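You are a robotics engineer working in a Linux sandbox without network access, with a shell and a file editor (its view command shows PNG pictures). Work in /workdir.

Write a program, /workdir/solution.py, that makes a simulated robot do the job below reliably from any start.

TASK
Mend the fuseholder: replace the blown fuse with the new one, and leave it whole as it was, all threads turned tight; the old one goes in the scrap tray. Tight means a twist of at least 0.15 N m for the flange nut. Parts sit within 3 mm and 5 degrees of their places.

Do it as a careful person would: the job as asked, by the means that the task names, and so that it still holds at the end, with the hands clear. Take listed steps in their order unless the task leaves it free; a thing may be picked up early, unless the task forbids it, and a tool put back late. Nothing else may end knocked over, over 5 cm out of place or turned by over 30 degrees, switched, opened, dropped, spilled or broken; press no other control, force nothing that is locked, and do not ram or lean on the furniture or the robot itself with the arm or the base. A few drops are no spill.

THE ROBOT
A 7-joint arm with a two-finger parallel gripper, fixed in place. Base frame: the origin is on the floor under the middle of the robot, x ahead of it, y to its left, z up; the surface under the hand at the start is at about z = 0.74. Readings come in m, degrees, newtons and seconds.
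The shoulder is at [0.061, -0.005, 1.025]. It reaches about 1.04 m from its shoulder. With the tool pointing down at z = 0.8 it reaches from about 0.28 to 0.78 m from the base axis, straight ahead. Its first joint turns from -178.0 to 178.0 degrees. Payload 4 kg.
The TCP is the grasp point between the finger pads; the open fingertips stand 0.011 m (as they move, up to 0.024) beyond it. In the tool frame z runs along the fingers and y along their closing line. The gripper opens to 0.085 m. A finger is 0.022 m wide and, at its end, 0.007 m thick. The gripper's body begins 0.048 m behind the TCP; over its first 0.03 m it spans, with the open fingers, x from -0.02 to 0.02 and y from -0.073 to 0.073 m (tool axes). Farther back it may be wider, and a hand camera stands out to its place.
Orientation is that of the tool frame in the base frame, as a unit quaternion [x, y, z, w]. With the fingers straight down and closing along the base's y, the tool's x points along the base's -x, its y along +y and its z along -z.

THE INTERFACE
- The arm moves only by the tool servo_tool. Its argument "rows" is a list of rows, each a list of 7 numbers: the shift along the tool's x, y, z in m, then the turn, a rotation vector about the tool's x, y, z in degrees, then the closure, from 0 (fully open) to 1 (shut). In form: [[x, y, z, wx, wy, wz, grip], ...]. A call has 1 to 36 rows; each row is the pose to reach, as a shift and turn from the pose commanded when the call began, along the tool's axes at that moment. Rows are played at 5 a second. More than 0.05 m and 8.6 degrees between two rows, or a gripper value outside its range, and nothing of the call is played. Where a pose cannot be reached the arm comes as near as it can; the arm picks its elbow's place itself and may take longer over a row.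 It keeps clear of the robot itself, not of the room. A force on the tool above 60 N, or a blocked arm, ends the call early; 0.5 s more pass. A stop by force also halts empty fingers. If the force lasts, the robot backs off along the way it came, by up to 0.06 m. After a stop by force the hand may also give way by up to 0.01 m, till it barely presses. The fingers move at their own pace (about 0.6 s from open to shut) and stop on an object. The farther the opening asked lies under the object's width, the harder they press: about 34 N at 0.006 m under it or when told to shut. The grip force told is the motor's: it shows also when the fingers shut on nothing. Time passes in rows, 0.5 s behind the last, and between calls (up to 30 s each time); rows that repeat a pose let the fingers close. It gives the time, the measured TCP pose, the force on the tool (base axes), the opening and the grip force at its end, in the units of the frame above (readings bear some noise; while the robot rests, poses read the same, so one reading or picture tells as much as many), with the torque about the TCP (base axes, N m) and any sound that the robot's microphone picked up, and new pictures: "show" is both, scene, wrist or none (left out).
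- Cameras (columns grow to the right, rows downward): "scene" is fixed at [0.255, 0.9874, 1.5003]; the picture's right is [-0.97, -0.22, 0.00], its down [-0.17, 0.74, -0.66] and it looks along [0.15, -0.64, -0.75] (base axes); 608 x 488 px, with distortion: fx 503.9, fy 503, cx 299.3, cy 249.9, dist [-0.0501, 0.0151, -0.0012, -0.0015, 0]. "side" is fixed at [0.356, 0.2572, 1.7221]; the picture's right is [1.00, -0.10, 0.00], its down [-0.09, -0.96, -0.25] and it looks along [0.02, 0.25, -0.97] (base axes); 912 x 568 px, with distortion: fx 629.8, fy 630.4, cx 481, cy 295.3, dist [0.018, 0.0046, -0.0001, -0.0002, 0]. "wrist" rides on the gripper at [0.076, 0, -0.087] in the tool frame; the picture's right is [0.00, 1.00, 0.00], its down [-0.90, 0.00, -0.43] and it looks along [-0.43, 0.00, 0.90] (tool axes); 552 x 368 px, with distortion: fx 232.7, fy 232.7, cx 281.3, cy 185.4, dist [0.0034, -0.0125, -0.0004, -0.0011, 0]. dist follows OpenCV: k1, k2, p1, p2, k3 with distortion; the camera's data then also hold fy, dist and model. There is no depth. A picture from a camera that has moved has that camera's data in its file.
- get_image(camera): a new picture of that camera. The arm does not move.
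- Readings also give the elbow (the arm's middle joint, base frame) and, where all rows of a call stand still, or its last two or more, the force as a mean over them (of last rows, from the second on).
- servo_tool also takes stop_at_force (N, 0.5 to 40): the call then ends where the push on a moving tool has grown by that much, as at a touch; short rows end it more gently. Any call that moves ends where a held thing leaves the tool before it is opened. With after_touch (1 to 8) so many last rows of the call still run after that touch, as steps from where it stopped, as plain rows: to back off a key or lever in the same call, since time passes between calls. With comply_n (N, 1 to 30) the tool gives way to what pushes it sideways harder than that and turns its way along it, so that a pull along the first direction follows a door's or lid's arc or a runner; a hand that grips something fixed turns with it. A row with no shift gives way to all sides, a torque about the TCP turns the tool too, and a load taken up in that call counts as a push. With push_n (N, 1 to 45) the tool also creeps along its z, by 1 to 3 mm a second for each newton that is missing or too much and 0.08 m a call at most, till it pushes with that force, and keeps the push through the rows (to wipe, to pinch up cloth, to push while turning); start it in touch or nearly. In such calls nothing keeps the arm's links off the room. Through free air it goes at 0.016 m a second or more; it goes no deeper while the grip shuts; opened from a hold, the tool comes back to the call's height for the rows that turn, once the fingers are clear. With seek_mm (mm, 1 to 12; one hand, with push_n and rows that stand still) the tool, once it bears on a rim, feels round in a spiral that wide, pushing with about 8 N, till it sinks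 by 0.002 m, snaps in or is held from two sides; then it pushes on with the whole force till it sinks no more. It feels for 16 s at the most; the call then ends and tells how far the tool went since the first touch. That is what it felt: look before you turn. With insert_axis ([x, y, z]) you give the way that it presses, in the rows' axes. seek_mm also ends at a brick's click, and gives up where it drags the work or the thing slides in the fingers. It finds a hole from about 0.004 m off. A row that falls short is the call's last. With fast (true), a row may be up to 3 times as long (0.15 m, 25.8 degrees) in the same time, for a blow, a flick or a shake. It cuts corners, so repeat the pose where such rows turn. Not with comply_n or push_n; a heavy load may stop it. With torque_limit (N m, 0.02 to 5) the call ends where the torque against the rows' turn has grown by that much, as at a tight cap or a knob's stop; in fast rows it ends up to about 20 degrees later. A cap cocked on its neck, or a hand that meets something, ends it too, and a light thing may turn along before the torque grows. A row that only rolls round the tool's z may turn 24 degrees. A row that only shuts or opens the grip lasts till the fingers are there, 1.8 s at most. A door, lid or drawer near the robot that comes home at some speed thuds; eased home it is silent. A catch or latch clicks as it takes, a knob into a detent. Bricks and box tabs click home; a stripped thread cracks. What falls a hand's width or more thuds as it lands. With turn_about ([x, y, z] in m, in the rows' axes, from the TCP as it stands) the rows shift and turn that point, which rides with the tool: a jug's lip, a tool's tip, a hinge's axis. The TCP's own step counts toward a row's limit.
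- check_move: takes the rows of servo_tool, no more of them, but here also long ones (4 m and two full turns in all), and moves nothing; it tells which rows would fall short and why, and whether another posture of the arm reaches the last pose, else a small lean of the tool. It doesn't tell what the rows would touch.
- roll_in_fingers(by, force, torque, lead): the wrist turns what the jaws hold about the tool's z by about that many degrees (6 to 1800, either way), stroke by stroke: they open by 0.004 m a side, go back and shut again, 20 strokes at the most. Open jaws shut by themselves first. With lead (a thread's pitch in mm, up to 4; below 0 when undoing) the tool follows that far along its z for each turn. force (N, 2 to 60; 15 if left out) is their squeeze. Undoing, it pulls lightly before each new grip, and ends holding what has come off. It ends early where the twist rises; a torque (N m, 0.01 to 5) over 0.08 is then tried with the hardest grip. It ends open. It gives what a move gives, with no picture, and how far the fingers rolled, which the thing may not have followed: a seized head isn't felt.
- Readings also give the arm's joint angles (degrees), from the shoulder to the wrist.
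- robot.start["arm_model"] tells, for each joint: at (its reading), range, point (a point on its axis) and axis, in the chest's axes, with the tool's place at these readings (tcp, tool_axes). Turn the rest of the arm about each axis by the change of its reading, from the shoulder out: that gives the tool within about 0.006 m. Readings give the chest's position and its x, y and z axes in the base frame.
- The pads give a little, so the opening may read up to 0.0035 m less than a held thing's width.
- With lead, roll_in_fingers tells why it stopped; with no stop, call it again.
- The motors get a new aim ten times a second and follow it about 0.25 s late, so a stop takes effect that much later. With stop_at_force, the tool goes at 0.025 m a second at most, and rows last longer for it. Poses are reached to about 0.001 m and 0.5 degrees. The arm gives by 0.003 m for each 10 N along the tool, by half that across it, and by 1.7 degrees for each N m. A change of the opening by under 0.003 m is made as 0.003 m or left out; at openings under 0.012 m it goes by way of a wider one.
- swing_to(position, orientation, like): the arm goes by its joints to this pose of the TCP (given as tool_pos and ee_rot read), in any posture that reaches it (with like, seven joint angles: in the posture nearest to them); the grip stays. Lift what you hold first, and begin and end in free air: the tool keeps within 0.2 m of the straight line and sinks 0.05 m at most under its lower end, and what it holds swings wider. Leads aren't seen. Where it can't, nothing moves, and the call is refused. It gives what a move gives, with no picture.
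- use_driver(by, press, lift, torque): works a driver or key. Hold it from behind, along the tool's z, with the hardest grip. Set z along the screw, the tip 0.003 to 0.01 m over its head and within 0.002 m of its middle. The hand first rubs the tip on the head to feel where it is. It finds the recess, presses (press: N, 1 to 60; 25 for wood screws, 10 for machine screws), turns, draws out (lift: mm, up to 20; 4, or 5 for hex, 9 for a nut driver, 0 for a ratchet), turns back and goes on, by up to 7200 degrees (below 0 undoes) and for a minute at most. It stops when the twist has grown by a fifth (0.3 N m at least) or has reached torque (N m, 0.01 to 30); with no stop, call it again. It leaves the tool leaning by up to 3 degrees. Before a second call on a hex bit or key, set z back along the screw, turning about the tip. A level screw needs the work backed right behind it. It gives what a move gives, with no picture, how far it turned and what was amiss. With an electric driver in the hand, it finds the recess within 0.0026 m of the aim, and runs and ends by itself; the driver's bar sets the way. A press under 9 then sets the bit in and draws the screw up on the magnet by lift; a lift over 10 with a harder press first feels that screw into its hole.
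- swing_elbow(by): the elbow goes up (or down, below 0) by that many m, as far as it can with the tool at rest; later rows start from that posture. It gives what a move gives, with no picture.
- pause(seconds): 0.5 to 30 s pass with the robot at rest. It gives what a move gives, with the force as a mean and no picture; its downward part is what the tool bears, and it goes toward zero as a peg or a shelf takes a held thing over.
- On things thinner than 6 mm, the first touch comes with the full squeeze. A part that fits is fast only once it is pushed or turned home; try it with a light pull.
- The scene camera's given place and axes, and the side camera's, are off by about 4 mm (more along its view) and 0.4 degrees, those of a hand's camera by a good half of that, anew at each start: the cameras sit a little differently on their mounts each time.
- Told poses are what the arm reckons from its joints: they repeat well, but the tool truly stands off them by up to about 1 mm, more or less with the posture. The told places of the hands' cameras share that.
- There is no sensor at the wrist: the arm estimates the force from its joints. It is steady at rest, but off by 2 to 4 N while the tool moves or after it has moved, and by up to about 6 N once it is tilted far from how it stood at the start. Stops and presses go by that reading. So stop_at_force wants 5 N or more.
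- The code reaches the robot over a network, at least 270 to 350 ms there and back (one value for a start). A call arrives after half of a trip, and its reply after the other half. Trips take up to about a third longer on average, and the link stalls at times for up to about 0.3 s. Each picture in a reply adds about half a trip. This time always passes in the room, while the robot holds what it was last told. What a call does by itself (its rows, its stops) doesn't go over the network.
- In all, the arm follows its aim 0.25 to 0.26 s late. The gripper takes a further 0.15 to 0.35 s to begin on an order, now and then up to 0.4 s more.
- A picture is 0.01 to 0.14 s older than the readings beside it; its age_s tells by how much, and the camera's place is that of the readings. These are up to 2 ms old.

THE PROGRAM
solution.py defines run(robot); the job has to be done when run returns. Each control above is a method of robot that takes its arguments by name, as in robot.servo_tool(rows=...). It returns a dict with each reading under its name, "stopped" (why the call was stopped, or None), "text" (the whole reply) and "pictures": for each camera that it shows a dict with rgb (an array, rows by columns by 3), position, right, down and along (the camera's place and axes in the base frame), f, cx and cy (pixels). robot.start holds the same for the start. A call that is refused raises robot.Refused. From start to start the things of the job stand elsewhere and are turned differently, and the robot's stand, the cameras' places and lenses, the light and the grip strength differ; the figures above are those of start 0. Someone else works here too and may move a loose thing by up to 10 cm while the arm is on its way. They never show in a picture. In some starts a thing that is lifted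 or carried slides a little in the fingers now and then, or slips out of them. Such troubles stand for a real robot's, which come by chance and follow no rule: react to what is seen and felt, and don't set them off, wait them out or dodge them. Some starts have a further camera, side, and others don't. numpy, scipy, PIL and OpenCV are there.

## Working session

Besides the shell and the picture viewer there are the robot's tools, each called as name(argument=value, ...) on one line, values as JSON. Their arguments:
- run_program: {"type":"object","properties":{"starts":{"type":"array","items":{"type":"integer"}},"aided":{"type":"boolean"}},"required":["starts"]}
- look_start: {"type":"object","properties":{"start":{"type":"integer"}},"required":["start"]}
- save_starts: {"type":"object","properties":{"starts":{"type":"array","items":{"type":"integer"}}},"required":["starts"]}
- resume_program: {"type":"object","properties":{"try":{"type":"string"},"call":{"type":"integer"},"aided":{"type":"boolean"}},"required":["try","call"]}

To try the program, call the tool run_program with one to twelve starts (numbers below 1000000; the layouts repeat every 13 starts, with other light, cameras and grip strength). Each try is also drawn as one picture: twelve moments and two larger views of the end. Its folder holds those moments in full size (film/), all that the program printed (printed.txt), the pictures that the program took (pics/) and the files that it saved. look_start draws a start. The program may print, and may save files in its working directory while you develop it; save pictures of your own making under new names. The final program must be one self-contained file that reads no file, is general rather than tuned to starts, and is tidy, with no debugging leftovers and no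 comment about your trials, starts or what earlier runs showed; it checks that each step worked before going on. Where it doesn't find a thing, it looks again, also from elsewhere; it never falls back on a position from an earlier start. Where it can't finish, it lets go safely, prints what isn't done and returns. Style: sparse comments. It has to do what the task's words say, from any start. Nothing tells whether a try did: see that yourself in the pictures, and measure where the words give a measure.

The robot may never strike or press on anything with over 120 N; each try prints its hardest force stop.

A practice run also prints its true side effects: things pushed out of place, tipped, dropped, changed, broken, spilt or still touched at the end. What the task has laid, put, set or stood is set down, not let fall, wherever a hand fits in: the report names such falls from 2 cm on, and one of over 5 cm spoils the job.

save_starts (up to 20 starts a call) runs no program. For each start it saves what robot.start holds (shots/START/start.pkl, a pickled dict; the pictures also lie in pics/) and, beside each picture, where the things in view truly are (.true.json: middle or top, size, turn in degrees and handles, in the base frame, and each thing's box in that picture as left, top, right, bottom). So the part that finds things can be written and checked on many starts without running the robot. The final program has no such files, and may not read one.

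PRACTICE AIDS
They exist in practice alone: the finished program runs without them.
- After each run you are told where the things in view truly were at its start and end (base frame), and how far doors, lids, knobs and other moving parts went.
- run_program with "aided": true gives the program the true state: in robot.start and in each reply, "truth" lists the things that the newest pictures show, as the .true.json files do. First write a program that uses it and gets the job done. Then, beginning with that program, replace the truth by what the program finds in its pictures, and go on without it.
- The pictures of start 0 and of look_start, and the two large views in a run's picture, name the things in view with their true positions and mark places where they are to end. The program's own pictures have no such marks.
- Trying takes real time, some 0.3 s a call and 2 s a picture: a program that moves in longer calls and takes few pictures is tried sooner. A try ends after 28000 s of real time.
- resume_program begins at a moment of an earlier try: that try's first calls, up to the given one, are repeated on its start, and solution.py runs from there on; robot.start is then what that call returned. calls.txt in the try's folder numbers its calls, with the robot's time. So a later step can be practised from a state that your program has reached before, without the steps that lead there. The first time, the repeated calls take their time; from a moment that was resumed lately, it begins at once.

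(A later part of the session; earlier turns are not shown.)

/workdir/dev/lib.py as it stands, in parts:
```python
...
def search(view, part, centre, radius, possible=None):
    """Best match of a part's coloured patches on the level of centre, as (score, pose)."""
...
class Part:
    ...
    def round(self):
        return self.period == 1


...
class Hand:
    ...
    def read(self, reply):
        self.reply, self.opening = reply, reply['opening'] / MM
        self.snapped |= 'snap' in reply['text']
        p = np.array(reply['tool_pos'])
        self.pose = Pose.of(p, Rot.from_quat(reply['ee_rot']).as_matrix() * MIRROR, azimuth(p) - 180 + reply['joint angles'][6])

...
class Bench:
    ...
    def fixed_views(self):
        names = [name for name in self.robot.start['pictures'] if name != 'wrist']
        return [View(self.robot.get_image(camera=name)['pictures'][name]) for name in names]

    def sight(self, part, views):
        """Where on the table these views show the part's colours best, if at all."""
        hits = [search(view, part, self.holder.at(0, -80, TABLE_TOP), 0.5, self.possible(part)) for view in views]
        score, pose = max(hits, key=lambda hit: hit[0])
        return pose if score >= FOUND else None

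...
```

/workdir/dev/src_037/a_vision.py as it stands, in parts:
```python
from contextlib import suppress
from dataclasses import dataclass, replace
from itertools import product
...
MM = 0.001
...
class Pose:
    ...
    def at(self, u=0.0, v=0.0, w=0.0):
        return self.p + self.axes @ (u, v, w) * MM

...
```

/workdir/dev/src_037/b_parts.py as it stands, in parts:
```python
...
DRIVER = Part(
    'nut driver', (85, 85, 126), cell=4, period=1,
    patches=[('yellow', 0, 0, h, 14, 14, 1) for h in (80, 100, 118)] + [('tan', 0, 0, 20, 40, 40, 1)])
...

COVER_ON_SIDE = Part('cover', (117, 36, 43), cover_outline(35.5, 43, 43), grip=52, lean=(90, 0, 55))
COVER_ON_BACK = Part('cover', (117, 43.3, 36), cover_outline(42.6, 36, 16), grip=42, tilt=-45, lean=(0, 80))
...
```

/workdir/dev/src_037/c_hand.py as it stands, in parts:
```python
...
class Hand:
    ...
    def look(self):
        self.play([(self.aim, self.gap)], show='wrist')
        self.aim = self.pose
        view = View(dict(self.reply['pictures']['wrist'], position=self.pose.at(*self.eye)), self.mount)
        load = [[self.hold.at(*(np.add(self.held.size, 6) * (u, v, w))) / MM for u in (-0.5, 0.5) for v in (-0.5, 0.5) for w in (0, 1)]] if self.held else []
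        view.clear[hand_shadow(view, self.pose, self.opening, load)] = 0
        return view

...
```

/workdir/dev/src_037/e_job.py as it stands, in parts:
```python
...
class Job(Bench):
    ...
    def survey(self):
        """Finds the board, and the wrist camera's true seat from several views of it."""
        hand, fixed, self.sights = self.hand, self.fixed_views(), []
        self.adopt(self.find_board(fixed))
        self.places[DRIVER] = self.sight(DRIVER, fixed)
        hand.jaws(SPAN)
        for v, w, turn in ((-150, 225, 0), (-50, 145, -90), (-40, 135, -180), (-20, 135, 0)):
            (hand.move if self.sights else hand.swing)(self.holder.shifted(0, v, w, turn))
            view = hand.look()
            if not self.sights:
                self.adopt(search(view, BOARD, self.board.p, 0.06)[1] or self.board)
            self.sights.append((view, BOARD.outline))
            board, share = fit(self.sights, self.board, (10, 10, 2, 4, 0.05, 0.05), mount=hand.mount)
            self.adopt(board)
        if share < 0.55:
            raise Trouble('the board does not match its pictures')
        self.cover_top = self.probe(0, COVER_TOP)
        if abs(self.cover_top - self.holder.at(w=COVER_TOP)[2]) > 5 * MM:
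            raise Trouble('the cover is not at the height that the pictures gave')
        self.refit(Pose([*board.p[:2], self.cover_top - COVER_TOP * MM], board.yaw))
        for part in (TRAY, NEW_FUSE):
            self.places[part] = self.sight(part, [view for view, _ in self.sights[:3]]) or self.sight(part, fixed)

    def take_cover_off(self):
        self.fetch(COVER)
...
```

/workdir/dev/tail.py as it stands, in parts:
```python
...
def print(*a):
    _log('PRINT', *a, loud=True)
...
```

View /workdir/runs/037_start156/film.png

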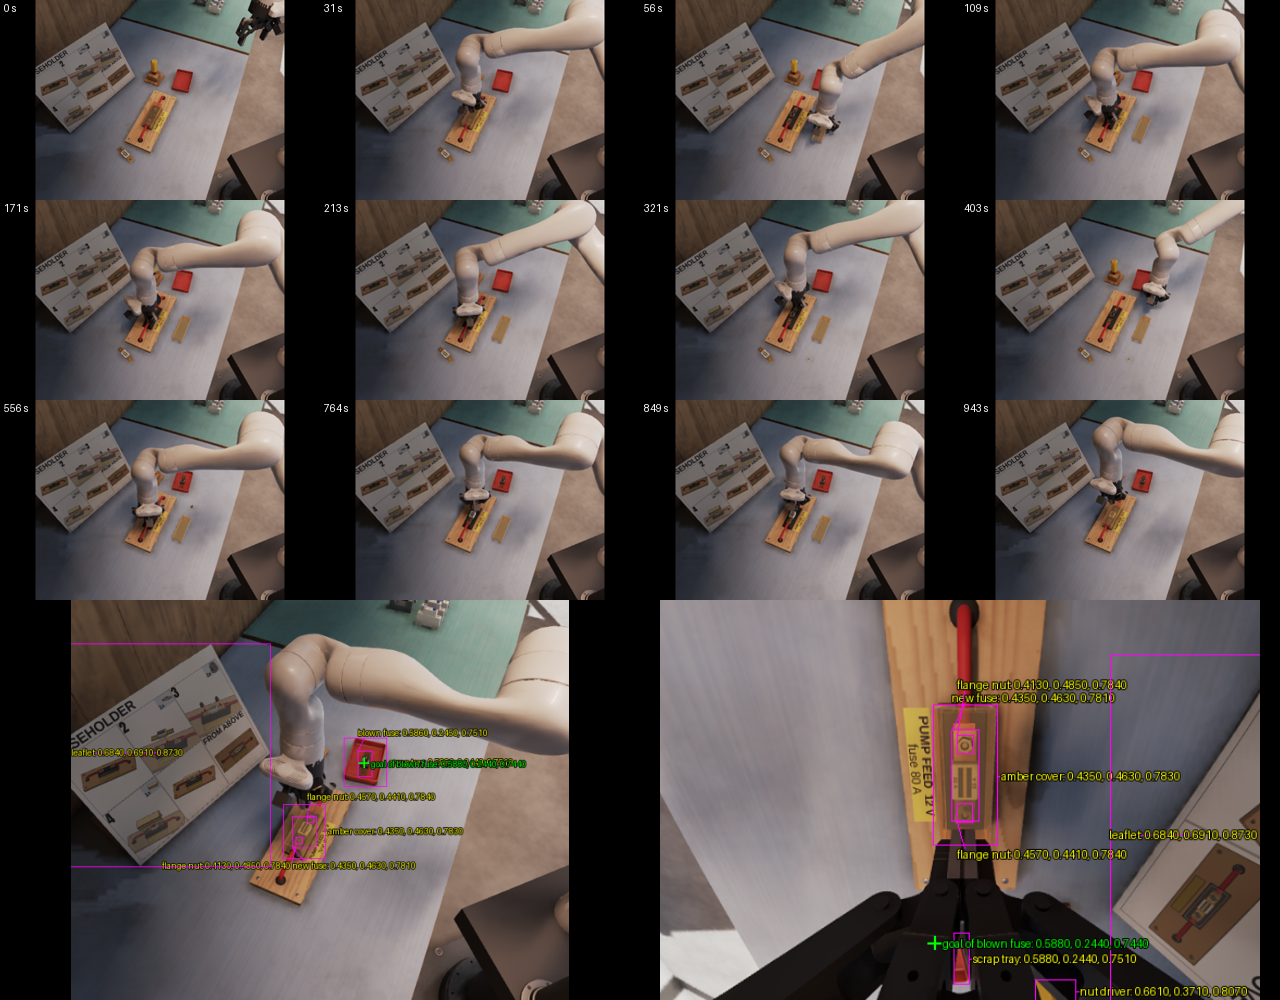

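```bash
cd /workdir && cat dev/tight.py; awk '/> wedges/{c++} c>=5' runs/037_start150/log.txt | head -24 | sed -e 's/  */ /g' | cut -c1-170
```

```text
import sys,glob,re
for f in sorted(glob.glob('/workdir/runs/%s/log.txt'%sys.argv[1])):
    L=open(f).read().split('\n'); out=[]
    for i,l in enumerate(L):
        if '< wedges True' in l:
            j=i
            while '> wedges' not in L[j]: j-=1
            n=0;k=j
            while '> tighten' not in L[k]: n+='> wedges' in L[k]; k-=1
            rows=[re.search(r'at \[\s*\S+\s+\S+\s+\S+\s+(\S+).*Mz (\S+) op (\S+) gf (\S+)',x).groups() for x in L[j+1:i] if '#' in x]
            out.append('n%d gf %s '%(n,rows[-1][3])+' '.join('%.0f:%s'%(30-float(r[0]),r[2]) for r in rows))
    last=[l for l in L if 'LOOK' in l][-1]
    print(f.split('/')[-2],re.findall(r'flange[^y]*y(-?\d+)',last)); [print('     ',o) for o in out]
 643.8 > wedges LEFT_NUT
 645.4 #210 1 [] at [-35. -2.5 54.2 30. -0. -0.3] err [ 0.2 -0.2 -0. ] F [-0.6 1.1 -0.4] Mz -0.02 op 10.0 gf 28.4 el 1.27 J 36/55/-30/98 
 646.4 #211 1 [] at [-35.4 -1.3 54.2 15.4 0.2 -0.3] err [ 0.3 -0.3 -0. ] F [ 1.1 0.2 -0.6] Mz 0.05 op 10.0 gf 28.6 el 1.28 J 40/53/-19/89 
 647.5 #212 1 [] at [-35.7 0. 54.3 0.3 -0.2 -0.2] err [ 0.2 -0.2 0.1] F [ 1. 0.1 -0.2] Mz 0.05 op 10.0 gf 28.7 el 1.28 J 46/52/-8/81 
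 648.5 #213 1 [] at [-35.2 1.1 54.3 -14.8 0.2 -0.4] err [ 0.3 -0.6 0.1] F [ 1.1 0.8 -0.3] Mz -0.01 op 10.0 gf 28.9 el 1.29 J 51/52/3/73 
 649.6 #214 1 [] at [-35. 2.3 54.3 -29.7 0.1 -0.1] err [ 0.1 -0.3 0.1] F [-0.9 -1.6 0.2] Mz 0.14 op 10.0 gf 28.9 el 1.28 J 56/52/14/64 
 651.8 #215 6 [] at [-35.2 -2.8 54. 30.1 -0.1 -0.1] err [-0.1 -0.3 -0.2] F [ 0.5 -0.4 0.6] Mz 0.05 op 16.3 gf 0.1 el 1.27 J 35/55/-30/97 
 651.8 < wedges False
 651.8 > wedges LEFT_NUT
 653.4 #216 1 [] at [-34.9 -2.6 54.5 30.1 -0.1 -0.1] err [ 0.2 -0.3 0.3] F [-0.3 -1.1 0.6] Mz 0.03 op 10.0 gf 28.8 el 1.27 J 35/55/-30/98 
 654.5 #217 1 [] at [-35.5 -1.2 54.3 15.5 0.2 -0.2] err [ 0.3 -0.1 0.1] F [ 0.3 -1.1 -0.4] Mz 0.26 op 10.4 gf 28.5 el 1.28 J 40/53/-19/90 
 655.5 #218 1 [] at [-35.7 -0.7 54.3 10.6 0.2 -0.2] err [ 0.3 -0.1 0.1] F [ 0.7 -0.6 1.2] Mz 0.2 op 10.4 gf 28.6 el 1.28 J 41/53/-18/85 
 656.6 #219 1 [] at [-36. -0.7 54.4 5.7 0.2 -0.1] err [-0.2 -0.1 0.2] F [ 0.1 1.4 -0.3] Mz 0.13 op 10.9 gf 29.2 el 1.28 J 41/53/-17/81 
 656.6 < wedges True
 658.3 #220 1 [] at [-36. -0.7 54.4 5.1 -0.2 -0.4] err [-0.2 -0.1 0.2] F [-0.8 -0.6 0. ] Mz 0.05 op 15.6 gf 0.1 el 1.28 J 42/53/-16/80 
 659.7 #221 3 [] at [-36. -0.7 79.6 5.1 -0.2 -0.3] err [-0.2 -0.1 0.4] F [ 0.4 -0.5 -0.9] Mz -0.05 op 15.6 gf 0.1 el 1.29 J 42/51/-17/81 
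 659.7 > probe -31.0 34.0
 661.1 #222 1 [] at [-36.1 -0.7 79.4 5.1 -0.2 -0.4] err [-0.3 -0.1 0.2] F [ 0.5 -0.4 -0.8] Mz -0.05 op 0.0 gf 23.7 el 1.29 J 42/51/-17/81 
 662.1 #223 1 [] at [-31.6 -0.4 65.9 0.2 -0.1 -0.3] err [-0.7 0.2 -0.3] F [-1.3 -0.2 0.6] Mz -0.05 op 0.0 gf 23.7 el 1.28 J 42/52/-16/77 
 664.6 #224 10 ['stop_at_force'] at [-31.1 -0.2 58.2 0.2 -0.1 -0.3] err [-0.2 -0. 10. ] F [ 0. -1.3 -0.7] Mz -0.04 op 0.0 gf 23.1 el 1.28 J 42/53/-15/76 stopped in row 8:
 666.2 #225 6 ['stop_at_force'] at [-31.2 -0.1 58.2 0.2 -0.1 -0.3] err [-0.2 0.1 10. ] F [-0.8 -0.3 0.2] Mz 0.01 op 0.0 gf 21.7 el 1.28 J 42/53/-16/76 stopped in row 4: F
 667.6 #226 2 [] at [-31.1 0.1 69.9 0.2 0.2 -0.1] err [ 0.2 0. -0.3] F [-0.6 -0.7 0.5] Mz -0.04 op 0.0 gf 22.7 el 1.29 J 41/52/-16/77 
 667.6 < probe 0.7891
 667.6 < tighten None
```

```bash
cd /workdir && cat > dev/torq.py <<'E'
import sys,glob,re,numpy as np,collections
free=collections.defaultdict(list); last=collections.defaultdict(list); peak=[]
for pat in sys.argv[1:]:
  for f in sorted(glob.glob('/workdir/runs/%s/log.txt'%pat)):
    L=open(f).read().split('\n')
    for i,l in enumerate(L):
        if '< wedges' in l:
            j=i
            while '> wedges' not in L[j]: j-=1
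            rows=np.array([re.search(r'at \[\s*\S+\s+\S+\s+\S+\s+(\S+).*Mz (\S+) op (\S+) gf (\S+)',x).groups() for x in L[j+1:i] if '#' in x],float)
            if 'True' in l:
                for r in rows: last[int(round((30-r[0])/5)*5),r[3]>35].append(r[1])
                peak.append((rows[:,1].max(),rows[-1,3]))
            else:
                for r in rows[1:-1]: free[int(round((30-r[0])/5)*5)].append(r[1])
for k in sorted(free): print('free',k,len(free[k]),np.round([np.mean(free[k]),np.std(free[k])],3))
for k in sorted(last): print('last',k,len(last[k]),np.round([np.mean(last[k]),np.std(last[k])],3))
p=np.array(peak); print(len(p),np.percentile(p[:,0],[0,5,25,50,75,100]))
E
python dev/torq.py '037*' '032*' '027*' '033*'
```

```text
free 15 439 [-0.009  0.108]
free 30 439 [-0.01   0.111]
free 45 439 [-0.001  0.114]
free 60 439 [0.011 0.112]
last (0, np.False_) 50 [-0.005  0.116]
last (0, np.True_) 38 [-0.001  0.096]
last (15, np.False_) 47 [0.13  0.124]
last (15, np.True_) 41 [0.146 0.095]
last (20, np.False_) 43 [0.178 0.107]
last (20, np.True_) 26 [0.189 0.106]
last (25, np.False_) 41 [0.177 0.094]
last (25, np.True_) 28 [0.212 0.096]
last (30, np.False_) 10 [0.122 0.123]
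last (30, np.True_) 32 [0.179 0.132]
last (35, np.False_) 5 [0.13  0.137]
last (35, np.True_) 8 [0.139 0.052]
last (40, np.True_) 1 [0.13 0.  ]
88 [-0.01  0.09  0.17  0.22  0.29  0.49]
```

```bash
cd /workdir && ls runs | head -40 | tr '\n' ' '; echo; grep -l "use_driver" runs/*/calls.txt | head -20; for f in $(grep -l "use_driver" runs/*/calls.txt); do d=$(dirname $f); echo == $d; grep use_driver $f | cut -c1-160 | head; done
```

```text
002_start0 003_start0 004_start0 005_start0 006_start0 007_start0 008_start0 009_start0 010_start0 011_start0 012_start0 013_start0 014_start0 015_start0 016_start0 016_start12 016_start5 017_start5 018_start5 019_start0 019_start5 020_start1 020_start3 020_start4 020_start6 021_start10 021_start11 021_start12 021_start2 021_start5 021_start7 021_start8 021_start9 022_start101 022_start102 022_start103 022_start104 022_start105 022_start106 022_start107 
runs/012_start0/calls.txt
runs/013_start0/calls.txt
== runs/012_start0
308 547.3 s use_driver
== runs/013_start0
308 547.3 s use_driver
```

```bash
cd /workdir && for d in 010 011 012 013 014 015; do echo "=== $d"; ls runs/${d}_start0 | tr '\n' ' '; echo; wc -l runs/${d}_start0/printed.txt; done; cut -c1-230 runs/012_start0/printed.txt | tail -40
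```

```text
=== 010
calls.txt film film.png pics printed.txt solution.py 
75 runs/010_start0/printed.txt
=== 011
calls.txt film film.png pics printed.txt solution.py 
22 runs/011_start0/printed.txt
=== 012
calls.txt film film.png pics printed.txt solution.py 
11 runs/012_start0/printed.txt
=== 013
calls.txt film film.png pics printed.txt solution.py 
19 runs/013_start0/printed.txt
=== 014
calls.txt film film.png pics printed.txt solution.py 
12 runs/014_start0/printed.txt
=== 015
calls.txt film film.png pics printed.txt s01_survey.pkl s02_board.pkl s03_board.pkl s04_board.pkl s05_cover_gripped.pkl s06_cover_held.pkl s07_cover_down.pkl s08_open_holder.pkl s09_short_done.pkl s10_long_done.pkl s11_nut_held.pkl s12_nut_put.pkl s13_nut_down.pkl s14_short_done.pkl s15_long_done.pkl s16_nut_held.pkl s17_nut_put.pkl s18_nut_down.pkl s19_no_nuts.pkl s20_old_gripped.pkl s21_old_held.pkl s22_over_tray.pkl s23_in_tray.pkl s24_empty_holder.pkl s25_new_fuse.pkl s26_new_fuse.pkl s27_new_gripped.pkl s28_new_held.pkl s29_new_over.pkl solution.py 
88 runs/015_start0/printed.txt
 t 517.0 p [0.662  0.3703 0.9196] err [ 0.5 -0.2 -0.4] yaw -75.0+0.1 F [ 0.1  0.1 -0.3] Mz 0.02 op 0.0609 gf 0.1  
 t 519.4 p [0.6621 0.3704 0.8503] err [ 0.6 -0.1  0.3] yaw -75.0+0.2 F [1.5 0.4 0. ] Mz 0.05 op 0.0609 gf 0.0  
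grip t 520.8 p [0.6619 0.3704 0.8499] err [ 0.4 -0.1 -0.1] yaw -75.0+0.2 F [1.1 0.3 0.1] Mz 0.02 op 0.0296 gf 33.4  
 t 523.3 p [0.6618 0.3705 0.9207] err [0.3 0.  0.7] yaw -75.0+0.2 F [ 0.9  0.3 -0.4] Mz -0.09 op 0.0296 gf 34.0  
      NUT [('nut dr', [0.661, 0.371, 0.877], -45.0, 0)]
 t 526.9 p [0.4139 0.4837 0.9204] err [ 0.2 -0.8  0.4] yaw -75.0+0.1 F [ 0.4  0.1 -2. ] Mz 0.15 op 0.0296 gf 33.7  
      NUT [('flange', [0.413, 0.485, 0.784], 117.0, 0), ('nut dr', [0.413, 0.485, 0.877], -45.0, 0)]
 t 528.3 p [0.4138 0.4842 0.8975] err [ 0.1 -0.3  0.5] yaw -75.0+0.1 F [ 0.   0.6 -1.4] Mz 0.08 op 0.0296 gf 33.9  
      NUT [('flange', [0.413, 0.485, 0.784], 117.0, 0), ('nut dr', [0.413, 0.484, 0.855], -45.0, 0)]
drive t 547.3 p [0.4131 0.4837 0.8816] err [ -0.6  -0.8 -15.4] yaw -75.0-26.1 F [ 0.4  0.8 -0.3] Mz 0.11 op 0.0292 gf 34.2 STOP the twist has grown turned: 5.0 | stopped: the twist has grown
      NUT [('nut dr', [0.413, 0.484, 0.839], -71.0, 0)]
```

```bash
cd /workdir && cut -c1-200 runs/013_start0/printed.txt | tail -50
```

```text
      NUT [('flange', 0.784, 113.0), ('nut dr', 0.869, -68.0)]
back t 553.0 p [0.4135 0.4845 0.8818] err [0.4 0.8 0.3] yaw -98.1+0.3 F [1.1 1.9 0.6] Mz 0.16 op 0.0292 gf 33.9  
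-103.6 lag -0.03 Mz 0.18 0.0292 
-106.1 lag 0.59 Mz 0.46 0.0292 
-108.6 lag 0.96 Mz 0.57 0.0296 
-111.1 lag 1.01 Mz 0.58 0.0296 
-113.6 lag 0.78 Mz 0.66 0.0296 
-116.1 lag 0.70 Mz 0.66 0.0296 
      NUT [('flange', 0.784, 103.0), ('nut dr', 0.868, -83.0)]
back t 564.3 p [0.4136 0.4844 0.8819] err [0.5 0.7 0.4] yaw -113.1-0.1 F [ 2.1  1.5 -0.7] Mz 0.14 op 0.0296 gf 33.5  
-118.6 lag 1.29 Mz 0.69 0.0296 
-121.1 lag 0.61 Mz 0.77 0.0296 
-123.6 lag 1.00 Mz 0.63 0.0296 
-126.1 lag 0.79 Mz 0.78 0.0296 
-128.6 lag 1.08 Mz 0.78 0.0296 
-131.1 lag 1.02 Mz 0.88 0.0296 
      NUT [('flange', 0.784, 89.0), ('nut dr', 0.869, -97.0)]
back t 575.9 p [0.4124 0.4837 0.8817] err [-0.7  0.   0.2] yaw -128.1+0.3 F [1.3 1.6 0.5] Mz 0.12 op 0.0296 gf 34.0  
-133.6 lag 1.67 Mz 1.03 0.0296 
```

```bash
cd /workdir && cut -c1-200 runs/011_start0/printed.txt | tail -24; echo; cut -c1-200 runs/010_start0/printed.txt | tail -44
```

```text
grip t 512.3 p [0.4089 0.4855 0.809 ] err [ 0.  -0.3  0.2] yaw -15.0-0.2 F [-0.5  0.2 -0.8] Mz 0.05 op 0.0111 gf 33.7  
   turn (-0.005, 0.8088, 9) t 514.7 p [0.4126 0.4888 0.8088] err [ 0.2 -0.5  0. ] yaw -75.0-0.2 F [ 0.5  1.1 -0.6] Mz -0.06 op 0.0111 gf 33.9  
      NUT [117.0]
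grip t 520.6 p [0.409  0.4858 0.8084] err [ 0.1  0.  -0.4] yaw -15.0+0.1 F [ 1.   1.6 -1.6] Mz 0.05 op 0.0111 gf 33.5  
   turn (-0.005, 0.8088, 9) t 523.0 p [0.4129 0.4891 0.8086] err [ 0.5 -0.2 -0.2] yaw -75.0-0.2 F [1.8 0.2 0.7] Mz -0.07 op 0.0111 gf 34.3  
      NUT [117.0]
grip t 528.4 p [0.4087 0.4857 0.8085] err [-0.2 -0.1 -0.3] yaw -15.0-0.1 F [2.1 0.  0.2] Mz -0.08 op 0.0111 gf 33.6  
   turn (-0.005, 0.8088, 4) t 529.9 p [0.4126 0.4893 0.8085] err [ 0.2 -0.  -0.3] yaw -75.0-0.3 F [ 0.8  0.  -0.1] Mz 0.11 op 0.0111 gf 33.8  
      NUT [117.0]
grip t 535.9 p [0.4089 0.4857 0.8092] err [ 0.  -0.1  0.4] yaw -15.0-0.1 F [1.  3.  0.6] Mz -0.08 op 0.0111 gf 33.7  
   turn (-0.005, 0.8088, 4) t 537.4 p [0.4126 0.4891 0.8091] err [ 0.2 -0.2  0.3] yaw -75.0-0.3 F [ 0.8  1.1 -0.1] Mz 0.07 op 0.0111 gf 33.9  
      NUT [117.0]
grip t 543.2 p [0.4115 0.4852 0.8076] err [-0.3  0.2  0.1] yaw -15.0-0.1 F [-1.9  1.1  0.9] Mz -0.03 op 0.0111 gf 34.1  
   turn (-0.002, 0.8075, 9) t 545.6 p [0.4134 0.4859 0.8078] err [ 0.2 -0.5  0.3] yaw -75.0-0.0 F [ 0.9 -1.  -0.8] Mz -0.08 op 0.0111 gf 33.5  
      NUT [117.0]
grip t 551.4 p [0.4116 0.4852 0.8078] err [-0.2  0.2  0.3] yaw -15.0-0.2 F [0.  1.5 0.2] Mz -0.13 op 0.0111 gf 34.1  
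   turn (-0.002, 0.8075, 4) t 552.9 p [0.4135 0.4859 0.8079] err [ 0.3 -0.5  0.4] yaw -75.0-0.2 F [-0.6 -0.3  2.2] Mz 0.03 op 0.0111 gf 34.0  
      NUT [117.0]
roll t 563.4 p [0.4137 0.4844 0.8088] err [ 0.  -0.1  0. ] yaw -35.0-24.7 F [ 0.4 -0.2 -0.6] Mz 0.04 op 0.0164 gf 0.0  fingers rolled: 25.0 | strokes: 1
      NUT [116.0]
roll t 569.6 p [0.4117 0.4859 0.8087] err [-2.   1.4 -0.1] yaw -35.0-50.2 F [-1.2  3.1  0.3] Mz 0.07 op 0.0172 gf 0.1  fingers rolled: 25.0 | strokes: 1
      NUT [120.0]

grip t 460.9 p [0.41   0.4853 0.8088] err [ 1.1 -0.5  0. ] yaw -15.0-0.2 F [ 0.2 -0.4 -1.1] Mz -0.15 op 0.0101 gf 33.6  
   step t 461.9 p [0.4101 0.4856 0.8087] err [ 1.1 -0.6 -0.1] yaw -20.0-0.1 F [ 1.3  0.1 -1.1] Mz -0.03 op 0.0101 gf 33.3  
   step t 462.9 p [0.4102 0.4859 0.8087] err [ 1.  -0.7 -0.1] yaw -25.0-0.1 F [ 0.2  1.  -0.7] Mz 0.06 op 0.0101 gf 33.9  
   step t 463.9 p [0.4105 0.4862 0.8088] err [ 1.1 -0.8  0. ] yaw -30.0+0.2 F [ 0.6 -0.9  0.1] Mz 0.07 op 0.0101 gf 34.0  
   step t 464.9 p [0.4107 0.4866 0.8088] err [ 1.1 -0.8  0. ] yaw -35.0+0.2 F [ 0.6 -1.2  0. ] Mz -0.04 op 0.0101 gf 34.4  
   step t 465.9 p [0.4109 0.4872 0.8087] err [ 1.  -0.5 -0.1] yaw -40.0+0.0 F [ 1.6 -1.6 -0.6] Mz -0.05 op 0.0101 gf 33.5  
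   step t 466.9 p [0.4111 0.4875 0.8087] err [ 0.9 -0.5 -0.1] yaw -45.0+0.3 F [ 2.  -2.1 -0.4] Mz -0.06 op 0.0101 gf 33.7  
   step t 467.9 p [0.4114 0.4876 0.8087] err [ 0.9 -0.7 -0.1] yaw -50.0+0.1 F [ 2.1 -1.5 -0.3] Mz -0.11 op 0.0101 gf 33.4  
   step t 468.9 p [0.4117 0.4877 0.8087] err [ 0.9 -0.9 -0.1] yaw -55.0-0.0 F [ 2.  -1.6 -0.9] Mz -0.01 op 0.0101 gf 33.5  
   step t 469.9 p [0.4119 0.4879 0.8086] err [ 0.7 -0.9 -0.2] yaw -60.0-0.1 F [ 1.1 -1.3 -1. ] Mz -0.02 op 0.0101 gf 33.8  
   step t 470.9 p [0.4121 0.4882 0.8089] err [ 0.5 -0.8  0.1] yaw -65.0-0.1 F [ 1.1 -1.4 -0.3] Mz 0.03 op 0.0101 gf 34.1  
   step t 471.9 p [0.4124 0.4884 0.8089] err [ 0.4 -0.8  0.1] yaw -70.0+0.3 F [ 2.1 -2.7 -0.1] Mz -0.02 op 0.0101 gf 34.1  
   step t 472.9 p [0.4126 0.4883 0.8089] err [ 0.2 -1.   0.1] yaw -75.0+0.2 F [ 0.7 -1.8  0.3] Mz 0.09 op 0.0101 gf 33.6  
    T flange nut [0.413, 0.485, 0.784] 136.0 0 [0.778, 0.789]
grip t 477.5 p [0.4094 0.4854 0.8089] err [ 0.5 -0.4  0.1] yaw -15.0+0.1 F [-0.7  0.7 -0.1] Mz 0.02 op 0.0101 gf 33.6  
   step t 478.5 p [0.4095 0.4857 0.8089] err [ 0.5 -0.5  0.1] yaw -20.0+0.3 F [-0.1  0.9  0.3] Mz 0.14 op 0.0101 gf 34.1  
   step t 479.5 p [0.4098 0.4864 0.8089] err [ 0.6 -0.2  0.1] yaw -25.0+0.2 F [1.3 0.8 1. ] Mz 0.16 op 0.0101 gf 33.4  
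   step t 480.5 p [0.4099 0.4867 0.8089] err [ 0.5 -0.3  0.1] yaw -30.0+0.5 F [1.2 1.3 1.1] Mz 0.21 op 0.0105 gf 33.5  
   step t 481.5 p [0.41   0.4869 0.8087] err [ 0.4 -0.5 -0.1] yaw -35.0+0.6 F [1.4 1.6 0.6] Mz 0.24 op 0.0105 gf 33.4  
   step t 482.4 p [0.41   0.4874 0.8087] err [ 0.1 -0.3 -0.1] yaw -40.0+0.3 F [ 2.   0.7 -0.3] Mz 0.25 op 0.0107 gf 33.6  
   step t 483.4 p [0.4104 0.4877 0.8089] err [ 0.2 -0.3  0.1] yaw -45.0+0.4 F [1.7 1.7 0.8] Mz 0.33 op 0.0107 gf 33.5  
    T flange nut [0.413, 0.485, 0.784] 119.0 0 [0.778, 0.789]
    T flange nut [0.457, 0.441, 0.784] -45.0 0 [0.778, 0.789]
   step t 484.9 p [0.4107 0.4881 0.8089] err [ 0.2 -0.2  0.1] yaw -50.0+0.3 F [1.8 2.1 0.6] Mz 0.18 op 0.0111 gf 33.6  
   step t 485.9 p [0.411  0.4886 0.8087] err [ 0.2  0.  -0.1] yaw -55.0+0.3 F [ 2.2  2.3 -0.1] Mz 0.14 op 0.0111 gf 34.1  
   step t 486.9 p [0.4114 0.4887 0.8089] err [ 0.2 -0.1  0.1] yaw -60.0+0.1 F [1.5 1.3 0.5] Mz 0.06 op 0.0115 gf 33.7  
   step t 487.9 p [0.4116 0.489  0.8089] err [ 0.  -0.   0.1] yaw -65.0+0.3 F [1.  1.  0.1] Mz 0.07 op 0.0115 gf 34.2  
   step t 488.9 p [0.4122 0.4886 0.8087] err [ 0.2 -0.6 -0.1] yaw -70.0+0.2 F [-0.1 -0.3 -0.1] Mz 0.07 op 0.0111 gf 33.9  
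   step t 489.9 p [0.4126 0.4888 0.8087] err [ 0.2 -0.5 -0.1] yaw -75.0+0.3 F [ 1.2  0.3 -0.1] Mz -0.1 op 0.0111 gf 34.3  
    T flange nut [0.413, 0.485, 0.784] 118.0 0 [0.778, 0.789]
grip t 494.7 p [0.4094 0.4855 0.8088] err [ 0.5 -0.3  0. ] yaw -15.0-0.1 F [ 1.1  2.  -0.7] Mz -0.12 op 0.0111 gf 33.8  
   step t 495.7 p [0.4093 0.4861 0.8088] err [ 0.3 -0.1  0. ] yaw -20.0-0.0 F [ 1.   1.7 -0.2] Mz -0.09 op 0.0107 gf 34.0  
   step t 496.7 p [0.4097 0.4863 0.8089] err [ 0.5 -0.3  0.1] yaw -25.0-0.2 F [ 0.2  1.  -0.4] Mz -0.1 op 0.0105 gf 33.7  
   step t 497.7 p [0.4097 0.4868 0.8089] err [ 0.3 -0.2  0.1] yaw -30.0-0.1 F [1.4 0.6 0.5] Mz 0.0 op 0.0101 gf 34.1  
   step t 498.7 p [0.4101 0.4874 0.8089] err [0.5 0.  0.1] yaw -35.0+0.3 F [ 1.3  0.3 -0.5] Mz 0.09 op 0.0105 gf 33.8  
   step t 499.6 p [0.4101 0.4878 0.8089] err [0.2 0.1 0.1] yaw -40.0+0.6 F [1.3 0.4 0.3] Mz 0.11 op 0.0105 gf 34.0  
   step t 500.6 p [0.4105 0.4878 0.8087] err [ 0.3 -0.2 -0.1] yaw -45.0+0.3 F [ 0.7  1.3 -0.5] Mz 0.17 op 0.0107 gf 33.5  
   step t 501.6 p [0.4107 0.4881 0.8087] err [ 0.2 -0.2 -0.1] yaw -50.0+0.6 F [ 0.1  1.6 -0.4] Mz 0.1 op 0.0111 gf 33.8  
   step t 502.7 p [0.4114 0.4882 0.809 ] err [ 0.6 -0.4  0.2] yaw -55.0+0.2 F [0.8 0.4 0.5] Mz 0.19 op 0.0111 gf 33.4  
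   step t 503.7 p [0.4117 0.4884 0.809 ] err [ 0.5 -0.4  0.2] yaw -60.0+0.2 F [ 1.9  0.6 -1. ] Mz 0.05 op 0.0115 gf 34.0  
   step t 504.7 p [0.4118 0.4885 0.8088] err [ 0.2 -0.5  0. ] yaw -65.0+0.2 F [ 0.9  1.3 -0.4] Mz 0.06 op 0.0115 gf 33.8  
   step t 505.7 p [0.4122 0.4888 0.8088] err [ 0.2 -0.4  0. ] yaw -70.0-0.0 F [ 0.7  1.4 -0.1] Mz 0.08 op 0.0111 gf 33.8  
   step t 506.7 p [0.4126 0.4887 0.8088] err [ 0.2 -0.6  0. ] yaw -75.0+0.2 F [1.6 1.6 0.6] Mz 0.09 op 0.0111 gf 34.3  
    T flange nut [0.413, 0.485, 0.784] 117.0 0 [0.778, 0.789]
```

```bash
cd /workdir
python - <<'E'
import glob,re,collections
for part in ('DRIVER','TRAY','NEW_FUSE'):
    c=collections.Counter(); vals=[]
    for f in sorted(glob.glob('runs/0[2-3][0-9]_*/log.txt')):
        if int(f[5:8])<27: continue
        L=open(f).read().split('\n')
        for i,l in enumerate(L):
            if '> sight '+part in l:
                r=L[i+1]
                c['none' if 'None' in r else 'ok']+=1
                if 'None' in r: print(part,f)
                elif part=='DRIVER': vals.append([float(x) for x in re.search(r'\[(.*)\]',r).group(1).split()[:2]])
                break
    print(part,c)
    if vals:
        import numpy as np
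        v=np.array(vals); print(v.min(0),v.max(0))
E
```

```text
DRIVER Counter({'ok': 86})
[197.5  57.5] [254.  109.6]
TRAY Counter({'ok': 86})
NEW_FUSE runs/027_start105/log.txt
NEW_FUSE runs/027_start107/log.txt
NEW_FUSE runs/027_start108/log.txt
NEW_FUSE runs/027_start111/log.txt
NEW_FUSE runs/028_start118/log.txt
NEW_FUSE runs/028_start120/log.txt
NEW_FUSE runs/028_start121/log.txt
NEW_FUSE runs/028_start124/log.txt
NEW_FUSE runs/028_start125/log.txt
NEW_FUSE runs/031_start108/log.txt
NEW_FUSE runs/032_start131/log.txt
NEW_FUSE runs/032_start133/log.txt
NEW_FUSE runs/032_start134/log.txt
NEW_FUSE runs/033_start137/log.txt
NEW_FUSE runs/033_start144/log.txt
NEW_FUSE runs/033_start146/log.txt
NEW_FUSE runs/033_start147/log.txt
NEW_FUSE runs/034_start105/log.txt
NEW_FUSE runs/034_start108/log.txt
NEW_FUSE runs/035_start105/log.txt
NEW_FUSE runs/035_start108/log.txt
NEW_FUSE runs/036_start105/log.txt
NEW_FUSE runs/036_start107/log.txt
NEW_FUSE runs/037_start150/log.txt
NEW_FUSE runs/037_start151/log.txt
NEW_FUSE runs/037_start157/log.txt
NEW_FUSE Counter({'ok': 60, 'none': 26})
```

```bash
cd /workdir && grep -n -B5 -A12 "out of reach)" runs/036_start107/log.txt | sed -e 's/  */ /g' | cut -c1-260 | head -30; python -m pyflakes dev/lib.py 2>&1 | head; python -m pycodestyle --version 2>&1 | head -1; awk 'length>125{print FILENAME": "FNR": "length}' src/*.py | wc -l;  awk 'length>135{print FILENAME": "FNR": "length}' src/*.py
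```

```text
276- 314.7 #140 8 ['stop_at_force'] at [ 117. -141.2 29.5 89.5 -0.1 54.6] err [-2.9 1.3 44.5] F [-0.6 -0.2 -0.5] Mz -0.17 op 43.2 gf 40.4 el 0.86 J -16/114/-134/176 stopped in row 2: F; the commanded pose now lies on the row's line, as far along as the to out 
277- 315.7 #141 1 [] at [ 116.9 -141.2 31.3 89.5 -0.1 54.6] err [-0.1 0. -0.2] F [-0.1 0.1 -3.7] Mz -0.12 op 43.2 gf 39.4 el 0.86 J -16/114/-134/175 
278- 315.7 LETGO cover [ 79.5 -141.8 4.7 90. 0.2 54.6]
279- 317.2 #142 1 [] at [ 116.9 -141.1 31.4 89.5 -0.1 54.6] err [ 0. 0.1 -0.1] F [ 0. 0.1 -3.5] Mz -0.11 op 55.2 gf 0.1 el 0.86 J -16/114/-134/175 
280- 318.6 #143 14 [] at [ 124.7 -142.5 38.7 89. -0.2 54.6] err [-42.1 41.4 -40.3] F [-1.4 1.3 -2.7] Mz -0.11 op 55.2 gf 0.0 el 0.87 J -16/113/-134/175 out of reach, approached as far as the arm can: row 3 (row 3: joint 6, 7 at its end (1 is at the shoulder); 
281: 318.6 ! turn_over Trouble a move ended early (out of reach)
282: 318.6 PRINT setup a move ended early (out of reach)
283: 318.6 > recover a move ended early (out of reach)
284- 319.8 #144 1 [] at [ 124.6 -142.4 38.7 89. -0.2 54.6] err [0. 0.1 0. ] F [-1.4 1.3 -2.6] Mz -0.13 op 61.2 gf 0.0 el 0.87 J -16/113/-134/175 
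285- 321.4 #145 4 [] at [ 124.4 -142.4 68.5 89. -0.2 54.6] err [-0.2 0.3 -0.2] F [-1.1 0.4 -3.8] Mz -0.21 op 61.2 gf 0.1 el 0.90 J -19/108/-127/174 
286- 322.6 < recover None
287- 323.6 #147 1 ['show'] at [ 124.2 -142.3 68.3 89. -0.2 54.6] err [-0.2 0.5 -0.4] F [-1. 0.1 -3. ] Mz -0.14 op 61.2 gf 0.0 el 0.91 J -20/107/-123/175 
288- 323.6 PRINT cover side before [ 109. -142. 7.] tilt 90
289- 323.6 > fetch COVER
290- 325.1 #148 1 [] at [ 124.3 -142.2 68.3 89. -0.2 54.6] err [-0.1 0.5 -0.4] F [-0.9 0.2 -3.1] Mz -0.13 op 55.2 gf 0.0 el 0.91 J -20/107/-123/175 
291- 325.1 > locate COVER 77.0
292- 329.9 #149 20 [] at [ 92.7 -141.5 84.1 -37.3 -0.2 16.4] err [ 0.2 0.5 -0.1] F [ 1. -0.9 0.6] Mz -0.01 op 55.2 gf 0.0 el 1.10 J -16/80/-99/3 
293- 332.5 #150 9 [] at [ 79.6 -141.8 61.6 -90.5 -0.2 0.2] err [ 0.1 -0. -0.4] F [0.4 0.3 1.8] Mz -0.1 op 55.2 gf 0.1 el 1.09 J -13/82/-97/-39 
294- 333.5 #151 1 ['show'] at [ 79.5 -141.8 62. -90.4 -0.1 0.2] err [-0. 0.1 0. ] F [0.4 0.3 1.6] Mz -0.11 op 55.2 gf 0.2 el 1.09 J -13/82/-97/-39 
295- 333.5 LOOK 26 new fus [-131.2 -216.3 -14.7] y-49 t0 | flange [-31.4 0.3 23.3] y0 t0 | flange [30.8 0.5 23.3] y0 t0 | amber c [ 109. -142.1 -14.7] y89 t90 | blown f [-0.3 0.4 19.3] y0 t0 | scrap t [222.5 -18. -14.7] y2 t0
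--
364- 419.6 #181 8 ['stop_at_force'] at [ 117.1 -141.7 30.2 89.6 -0.1 54.9] err [-3.2 0.9 45.2] F [-0.2 1.1 -0.4] Mz 0.07 op 35.6 gf 39.6 el 0.86 J -16/114/-135/176 stopped in row 2: F; the commanded pose now lies on the row's line, as far along as the to out o
365- 420.7 #182 1 [] at [ 117.5 -141.5 31.9 89.6 -0. 54.8] err [ 0.4 -0.2 -0.3] F [-0.6 0.1 -3.7] Mz -0.04 op 35.6 gf 40.0 el 0.86 J -16/114/-135/176 
366- 420.7 LETGO cover [ 74.7 -141.7 1.7 89.7 0. 54.8]
367- 422.1 #183 1 [] at [ 117.5 -141.5 32. 89.6 -0. 54.8] err [ 0.4 -0.2 -0.2] F [-0.7 0.1 -3.5] Mz -0.05 op 48.4 gf 0.1 el 0.86 J -16/114/-135/176 
368- 423.2 #184 14 [] at [ 120.7 -141.9 35.9 89.6 -0. 54.8] err [-44.5 45.2 -43.4] F [-1.4 0.6 -3.7] Mz -0.21 op 48.4 gf 0.1 el 0.86 J -16/113/-135/176 out of reach, approached as far as the arm can: row 2 (row 2: joint 6, 7 at its end (1 is at the shoulder); 
369: 423.2 ! turn_over Trouble a move ended early (out of reach)
370: 423.2 PRINT Trouble: a move ended early (out of reach)
371: 423.2 > recover a move ended early (out of reach)
372- 424.6 #185 1 [] at [ 120.6 -141.9 35.8 89.2 -0.1 54.8] err [-0.1 0. -0.1] F [-0.7 0.6 -4.1] Mz -0.16 op 54.4 gf 0.0 el 0.86 J -16/114/-135/175 
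python3.13: No module named pyflakes
python3.13: No module named pycodestyle
13
src/a_vision.py: 156: 138
src/b_parts.py: 155: 139
src/c_hand.py: 109: 157
```

```bash
cd /workdir && cat dev/exp7.py; for s in 101 102 105 107; do ls -d runs/036_start$s 2>/dev/null; done; ls -d runs/036*; grep -h "LETGO cover" -B2 runs/036_*/log.txt | grep "stop_at_force" | grep " 5[45]\.[0-9]\]" | sed -e 's/  */ /g' | cut -c1-150
```

```text
def _run(robot):
    job = Job(robot); hand = job.hand
    job.survey(); job.take_cover_off()
    def true(name, what):
        hand.play([(hand.aim, hand.gap)], show='both')
        for t in hand.reply['truth']:
            if t['name'] == name and 'centre' in t and abs(job.holder.local(np.array(t['centre']))[:2] - (31, 0)).max() > 3:
                print(what, job.holder.local(np.array(t['centre'])).round(), 'tilt', t['tilt'])
    def test(part, name, what, shape, turn=0):
        try:
            hand.jaws(shape.width + 12); _, lie = job.locate(part, part.grip + HOVER); job.carried = part
            job.grasp(shape, job.facing(lie.shifted(0, 0, 0, turn))); hand.rise(15); job.turn_over(part)
        except Trouble as e:
            print('setup', e); job.recover(e)
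        job.upset.add(part); true(name, what + ' before'); t0 = hand.reply['clock']
        if job.attempt(job.fetch, part):
            true(name, what + ' got in %.0f s' % (hand.reply['clock'] - t0)); job.set_down(job.parking(part)); return True
    if test(COVER, 'amber cover', 'cover back', COVER_ON_BACK):
        test(COVER, 'amber cover', 'cover side', replace(COVER, grip=46, lean=(90, 0, 55)))
    if test(NEW_FUSE, 'new fuse', 'fuse back', FUSE_ON_BACK):
        test(NEW_FUSE, 'new fuse', 'fuse side', replace(FUSE_ON_SIDE, grip=30, ahead=6), 90)
    job.take_nut_off(LEFT_NUT)
    test(LEFT_NUT, 'flange nut', 'nut side', replace(NUT, ahead=8, grip=26.5))
    print('end')
runs/036_start101
runs/036_start102
runs/036_start105
runs/036_start107
runs/036_start101
runs/036_start102
runs/036_start105
runs/036_start107
runs/036_start110
runs/036_start112
 308.5 #139 8 ['stop_at_force'] at [ 59.7 -159.6 29.1 89.9 -0. 55.3] err [ 0.1 0.5 44.1] F [-0.5 3.5 1.2] Mz 0.32 op 43.2 gf 30.5 el 0.99 J -9/96/-85/
 413.6 #179 8 ['stop_at_force'] at [ 59.6 -159.9 29.5 90. 0. 55.5] err [-0.2 0.4 44.5] F [0.6 1.8 0. ] Mz 0.68 op 35.6 gf 30.2 el 0.99 J -9/96/-85/175
 322.2 #140 8 ['stop_at_force'] at [ -99.6 -119. 29.1 90. -0.1 54.9] err [ 1. -0.4 44.1] F [-1. -1.6 -1.2] Mz -0.32 op 43.2 gf 44.0 el 1.00 J -65/94/-
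 309.3 #139 8 ['stop_at_force'] at [ -59.1 -159.5 28.7 90.4 -0.1 54.7] err [ 1. -0.3 43.7] F [-0.8 -1.4 4.6] Mz -0.12 op 43.5 gf 34.0 el 0.98 J -15/98
 314.7 #140 8 ['stop_at_force'] at [ 117. -141.2 29.5 89.5 -0.1 54.6] err [-2.9 1.3 44.5] F [-0.6 -0.2 -0.5] Mz -0.17 op 43.2 gf 40.4 el 0.86 J -16/11
 419.6 #181 8 ['stop_at_force'] at [ 117.1 -141.7 30.2 89.6 -0.1 54.9] err [-3.2 0.9 45.2] F [-0.2 1.1 -0.4] Mz 0.07 op 35.6 gf 39.6 el 0.86 J -16/114
 490.3 #210 8 ['stop_at_force'] at [ 117.2 -141.7 29.3 89.3 -0.2 55.1] err [-3.1 0.8 44.3] F [ 0. 0.7 -0.9] Mz 0.17 op 36.0 gf 40.0 el 0.86 J -16/114/
 329.8 #139 8 ['stop_at_force'] at [-179.5 -139.2 29.4 89.9 0.1 55.3] err [ 0.8 -0.5 44.4] F [-1.9 -1.1 0.8] Mz -0.26 op 43.2 gf 34.6 el 0.99 J -69/95
 436.1 #178 8 ['stop_at_force'] at [-179.3 -139.6 29.7 90.2 -0.2 54.9] err [ 0.4 -0.7 44.7] F [-1. -1.2 0.7] Mz -0.32 op 35.6 gf 34.5 el 0.99 J -69/95
 308.2 #139 8 ['stop_at_force'] at [ -0.3 -160. 29.3 89.8 0.1 55.4] err [ 0. 0.3 44.3] F [-0.1 1.5 1.4] Mz 0.11 op 43.7 gf 38.3 el 1.01 J -70/93/-78/1
 409.9 #178 8 ['stop_at_force'] at [ -0.2 -159.3 29.7 90. 0. 55.4] err [ 0.7 0.2 44.7] F [1.1 0.7 2.2] Mz 0.25 op 35.7 gf 39.4 el 1.01 J -69/92/-77/16
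```

```bash
cd /workdir && python - <<'E'
import re
def sub(f,a,b):
    s=open(f).read(); assert s.count(a)==1,(f,a,s.count(a)); open(f,'w').write(s.replace(a,b))
sub('src/b_parts.py','grip=52, lean=(90, 0, 55))','grip=52, lean=(-90, 0, -55))')
sub('dev/exp7.py','lean=(90, 0, 55)','lean=(-90, 0, -55)')
sub('src/e_job.py',"""            self.places[part] = self.sight(part, [view for view, _ in self.sights[:3]]) or self.sight(part, fixed)
""","""            self.places[part] = self.sight(part, [view for view, _ in self.sights[:3]]) or self.sight(part, fixed)
        self.places[DRIVER] = self.places[DRIVER] or self.sight(DRIVER, self.fixed_views())
""")
sub('src/a_vision.py','from contextlib import suppress\n','''"""Mends the fuseholder: cover and nuts off, blown fuse to the tray, new fuse in, nuts tight, cover on."""
from contextlib import suppress
''')
sub('src/c_hand.py',"""        load = [[self.hold.at(*(np.add(self.held.size, 6) * (u, v, w))) / MM for u in (-0.5, 0.5) for v in (-0.5, 0.5) for w in (0, 1)]] if self.held else []
""","""        corners = product((-0.5, 0.5), (-0.5, 0.5), (0, 1))
        load = [[self.hold.at(*np.add(self.held.size, 6) * corner) / MM for corner in corners]] if self.held else []
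""")
E
awk 'length>120{print FILENAME": "FNR": "length}' src/*.py | wc -l; awk 'length>120{print FILENAME":"FNR": "$0}' src/*.py
```

```text
18
src/a_vision.py:49:             rows.append((u + n[0] * length / 2 + abs(n[1]) * t, v + n[1] * width / 2 + abs(n[0]) * t, *n, top, bottom, *tone))
src/a_vision.py:147:         at, out, along = (self.project(pose.p + (local + d) @ pose.axes.T * MM) for d in (0, normal, np.cross(Z, normal)))
src/a_vision.py:157:         fall = np.where(model[:, 6:].any(1)[:, None], np.einsum('nsc,nc->ns', change, model[:, 6:]), 0.5 * np.linalg.norm(change, axis=2))
src/b_parts.py:38:         np.add.at(kernels, (which.ravel(), rows, cols), np.where(outline[:, 6:].any(1), normal, normal ** 2) / len(outline))
src/b_parts.py:119: BASE = np.vstack([box(0, 0, 116.6, 42.6, 11, 0, DARK, 'ns', step=3)] + [box(0, s * 14, 116.6, 14, 11, 0, DARK, 'ew') for s in SIDES])
src/b_parts.py:131:     outline = np.vstack([box(0, 0, 116.5, width, top, top, WARM, sides, step) for sides, step in (('ns', 3), ('ew', 1.5))])
src/b_parts.py:139:     'cover', (117, 43.3, 36), cover_outline(42.6, 36, 36), grip=32, seat=(0, 0, 10), lift=33, fallen=(COVER_ON_SIDE, COVER_ON_BACK),
src/b_parts.py:147:                      + [box(s * 28, 0, 26, 18.6, *level, 'ns') for s in SIDES] + [ring(s * STUD, 0, -3.6, *level) for s in SIDES])
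src/b_parts.py:152:     outline=np.vstack([box(0, 0, 13.6, 29.6, 22, 22, ANY)] + [box(3.75, s * 28, 1.5, 26, 20.3, 20.3, ANY, 'ew') for s in SIDES]))
src/b_parts.py:155:     'blown fuse', (82, 22.1, 14), fuse_outline(4), cell=2, notch=8, grip=29, seat=(0, 0, 19), lift=22, fallen=(FUSE_ON_SIDE, FUSE_ON_BACK))
src/b_parts.py:173:     return Part('nut', (11, 12, 13), np.vstack([wire(edge) for edge in edges]), cell=1.2, notch=20, period=360, grip=26.5, ahead=8)
src/b_parts.py:178: NUT_ON_BACK = Part('nut', (14, 14, 10.5), np.vstack([HOLE, ring(0, 0, 7, 10.5, 9, ANY, 24)]), cell=1.2, period=1, grip=26.5, ahead=8)
src/c_hand.py:34:         self.pose = Pose.of(p, Rot.from_quat(reply['ee_rot']).as_matrix() * MIRROR, azimuth(p) - 180 + reply['joint angles'][6])
src/c_hand.py:51:             rows.append(np.r_[(step.at(*anchor) - anchor * MM) * MIRROR, turn * MIRROR, 1 - gap / SPAN].round(7).tolist())
src/d_job.py:51:             tops, gaps = self.gaps(np.array([load.at(u * length, v * width) for u in ACROSS for v in ACROSS]), self.carried)
src/d_job.py:156:                 for turn in ((0, 24, 48) if shape.round else (0,)) for u in (-11, 0, 11) for side in SIDES for v in (0, 9)]
src/d_job.py:171:         _, start, pull = max((plan(*choice) for choice in product(range(0, 360, 15), (15, 25), (0, 45, 90, 135))), key=lambda p: p[0])
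src/d_job.py:259:         return max((self.holder.shifted(u, v, TABLE_TOP) for u in range(-180, 181, 20) for v in range(-120, -221, -20)), key=merit)
```

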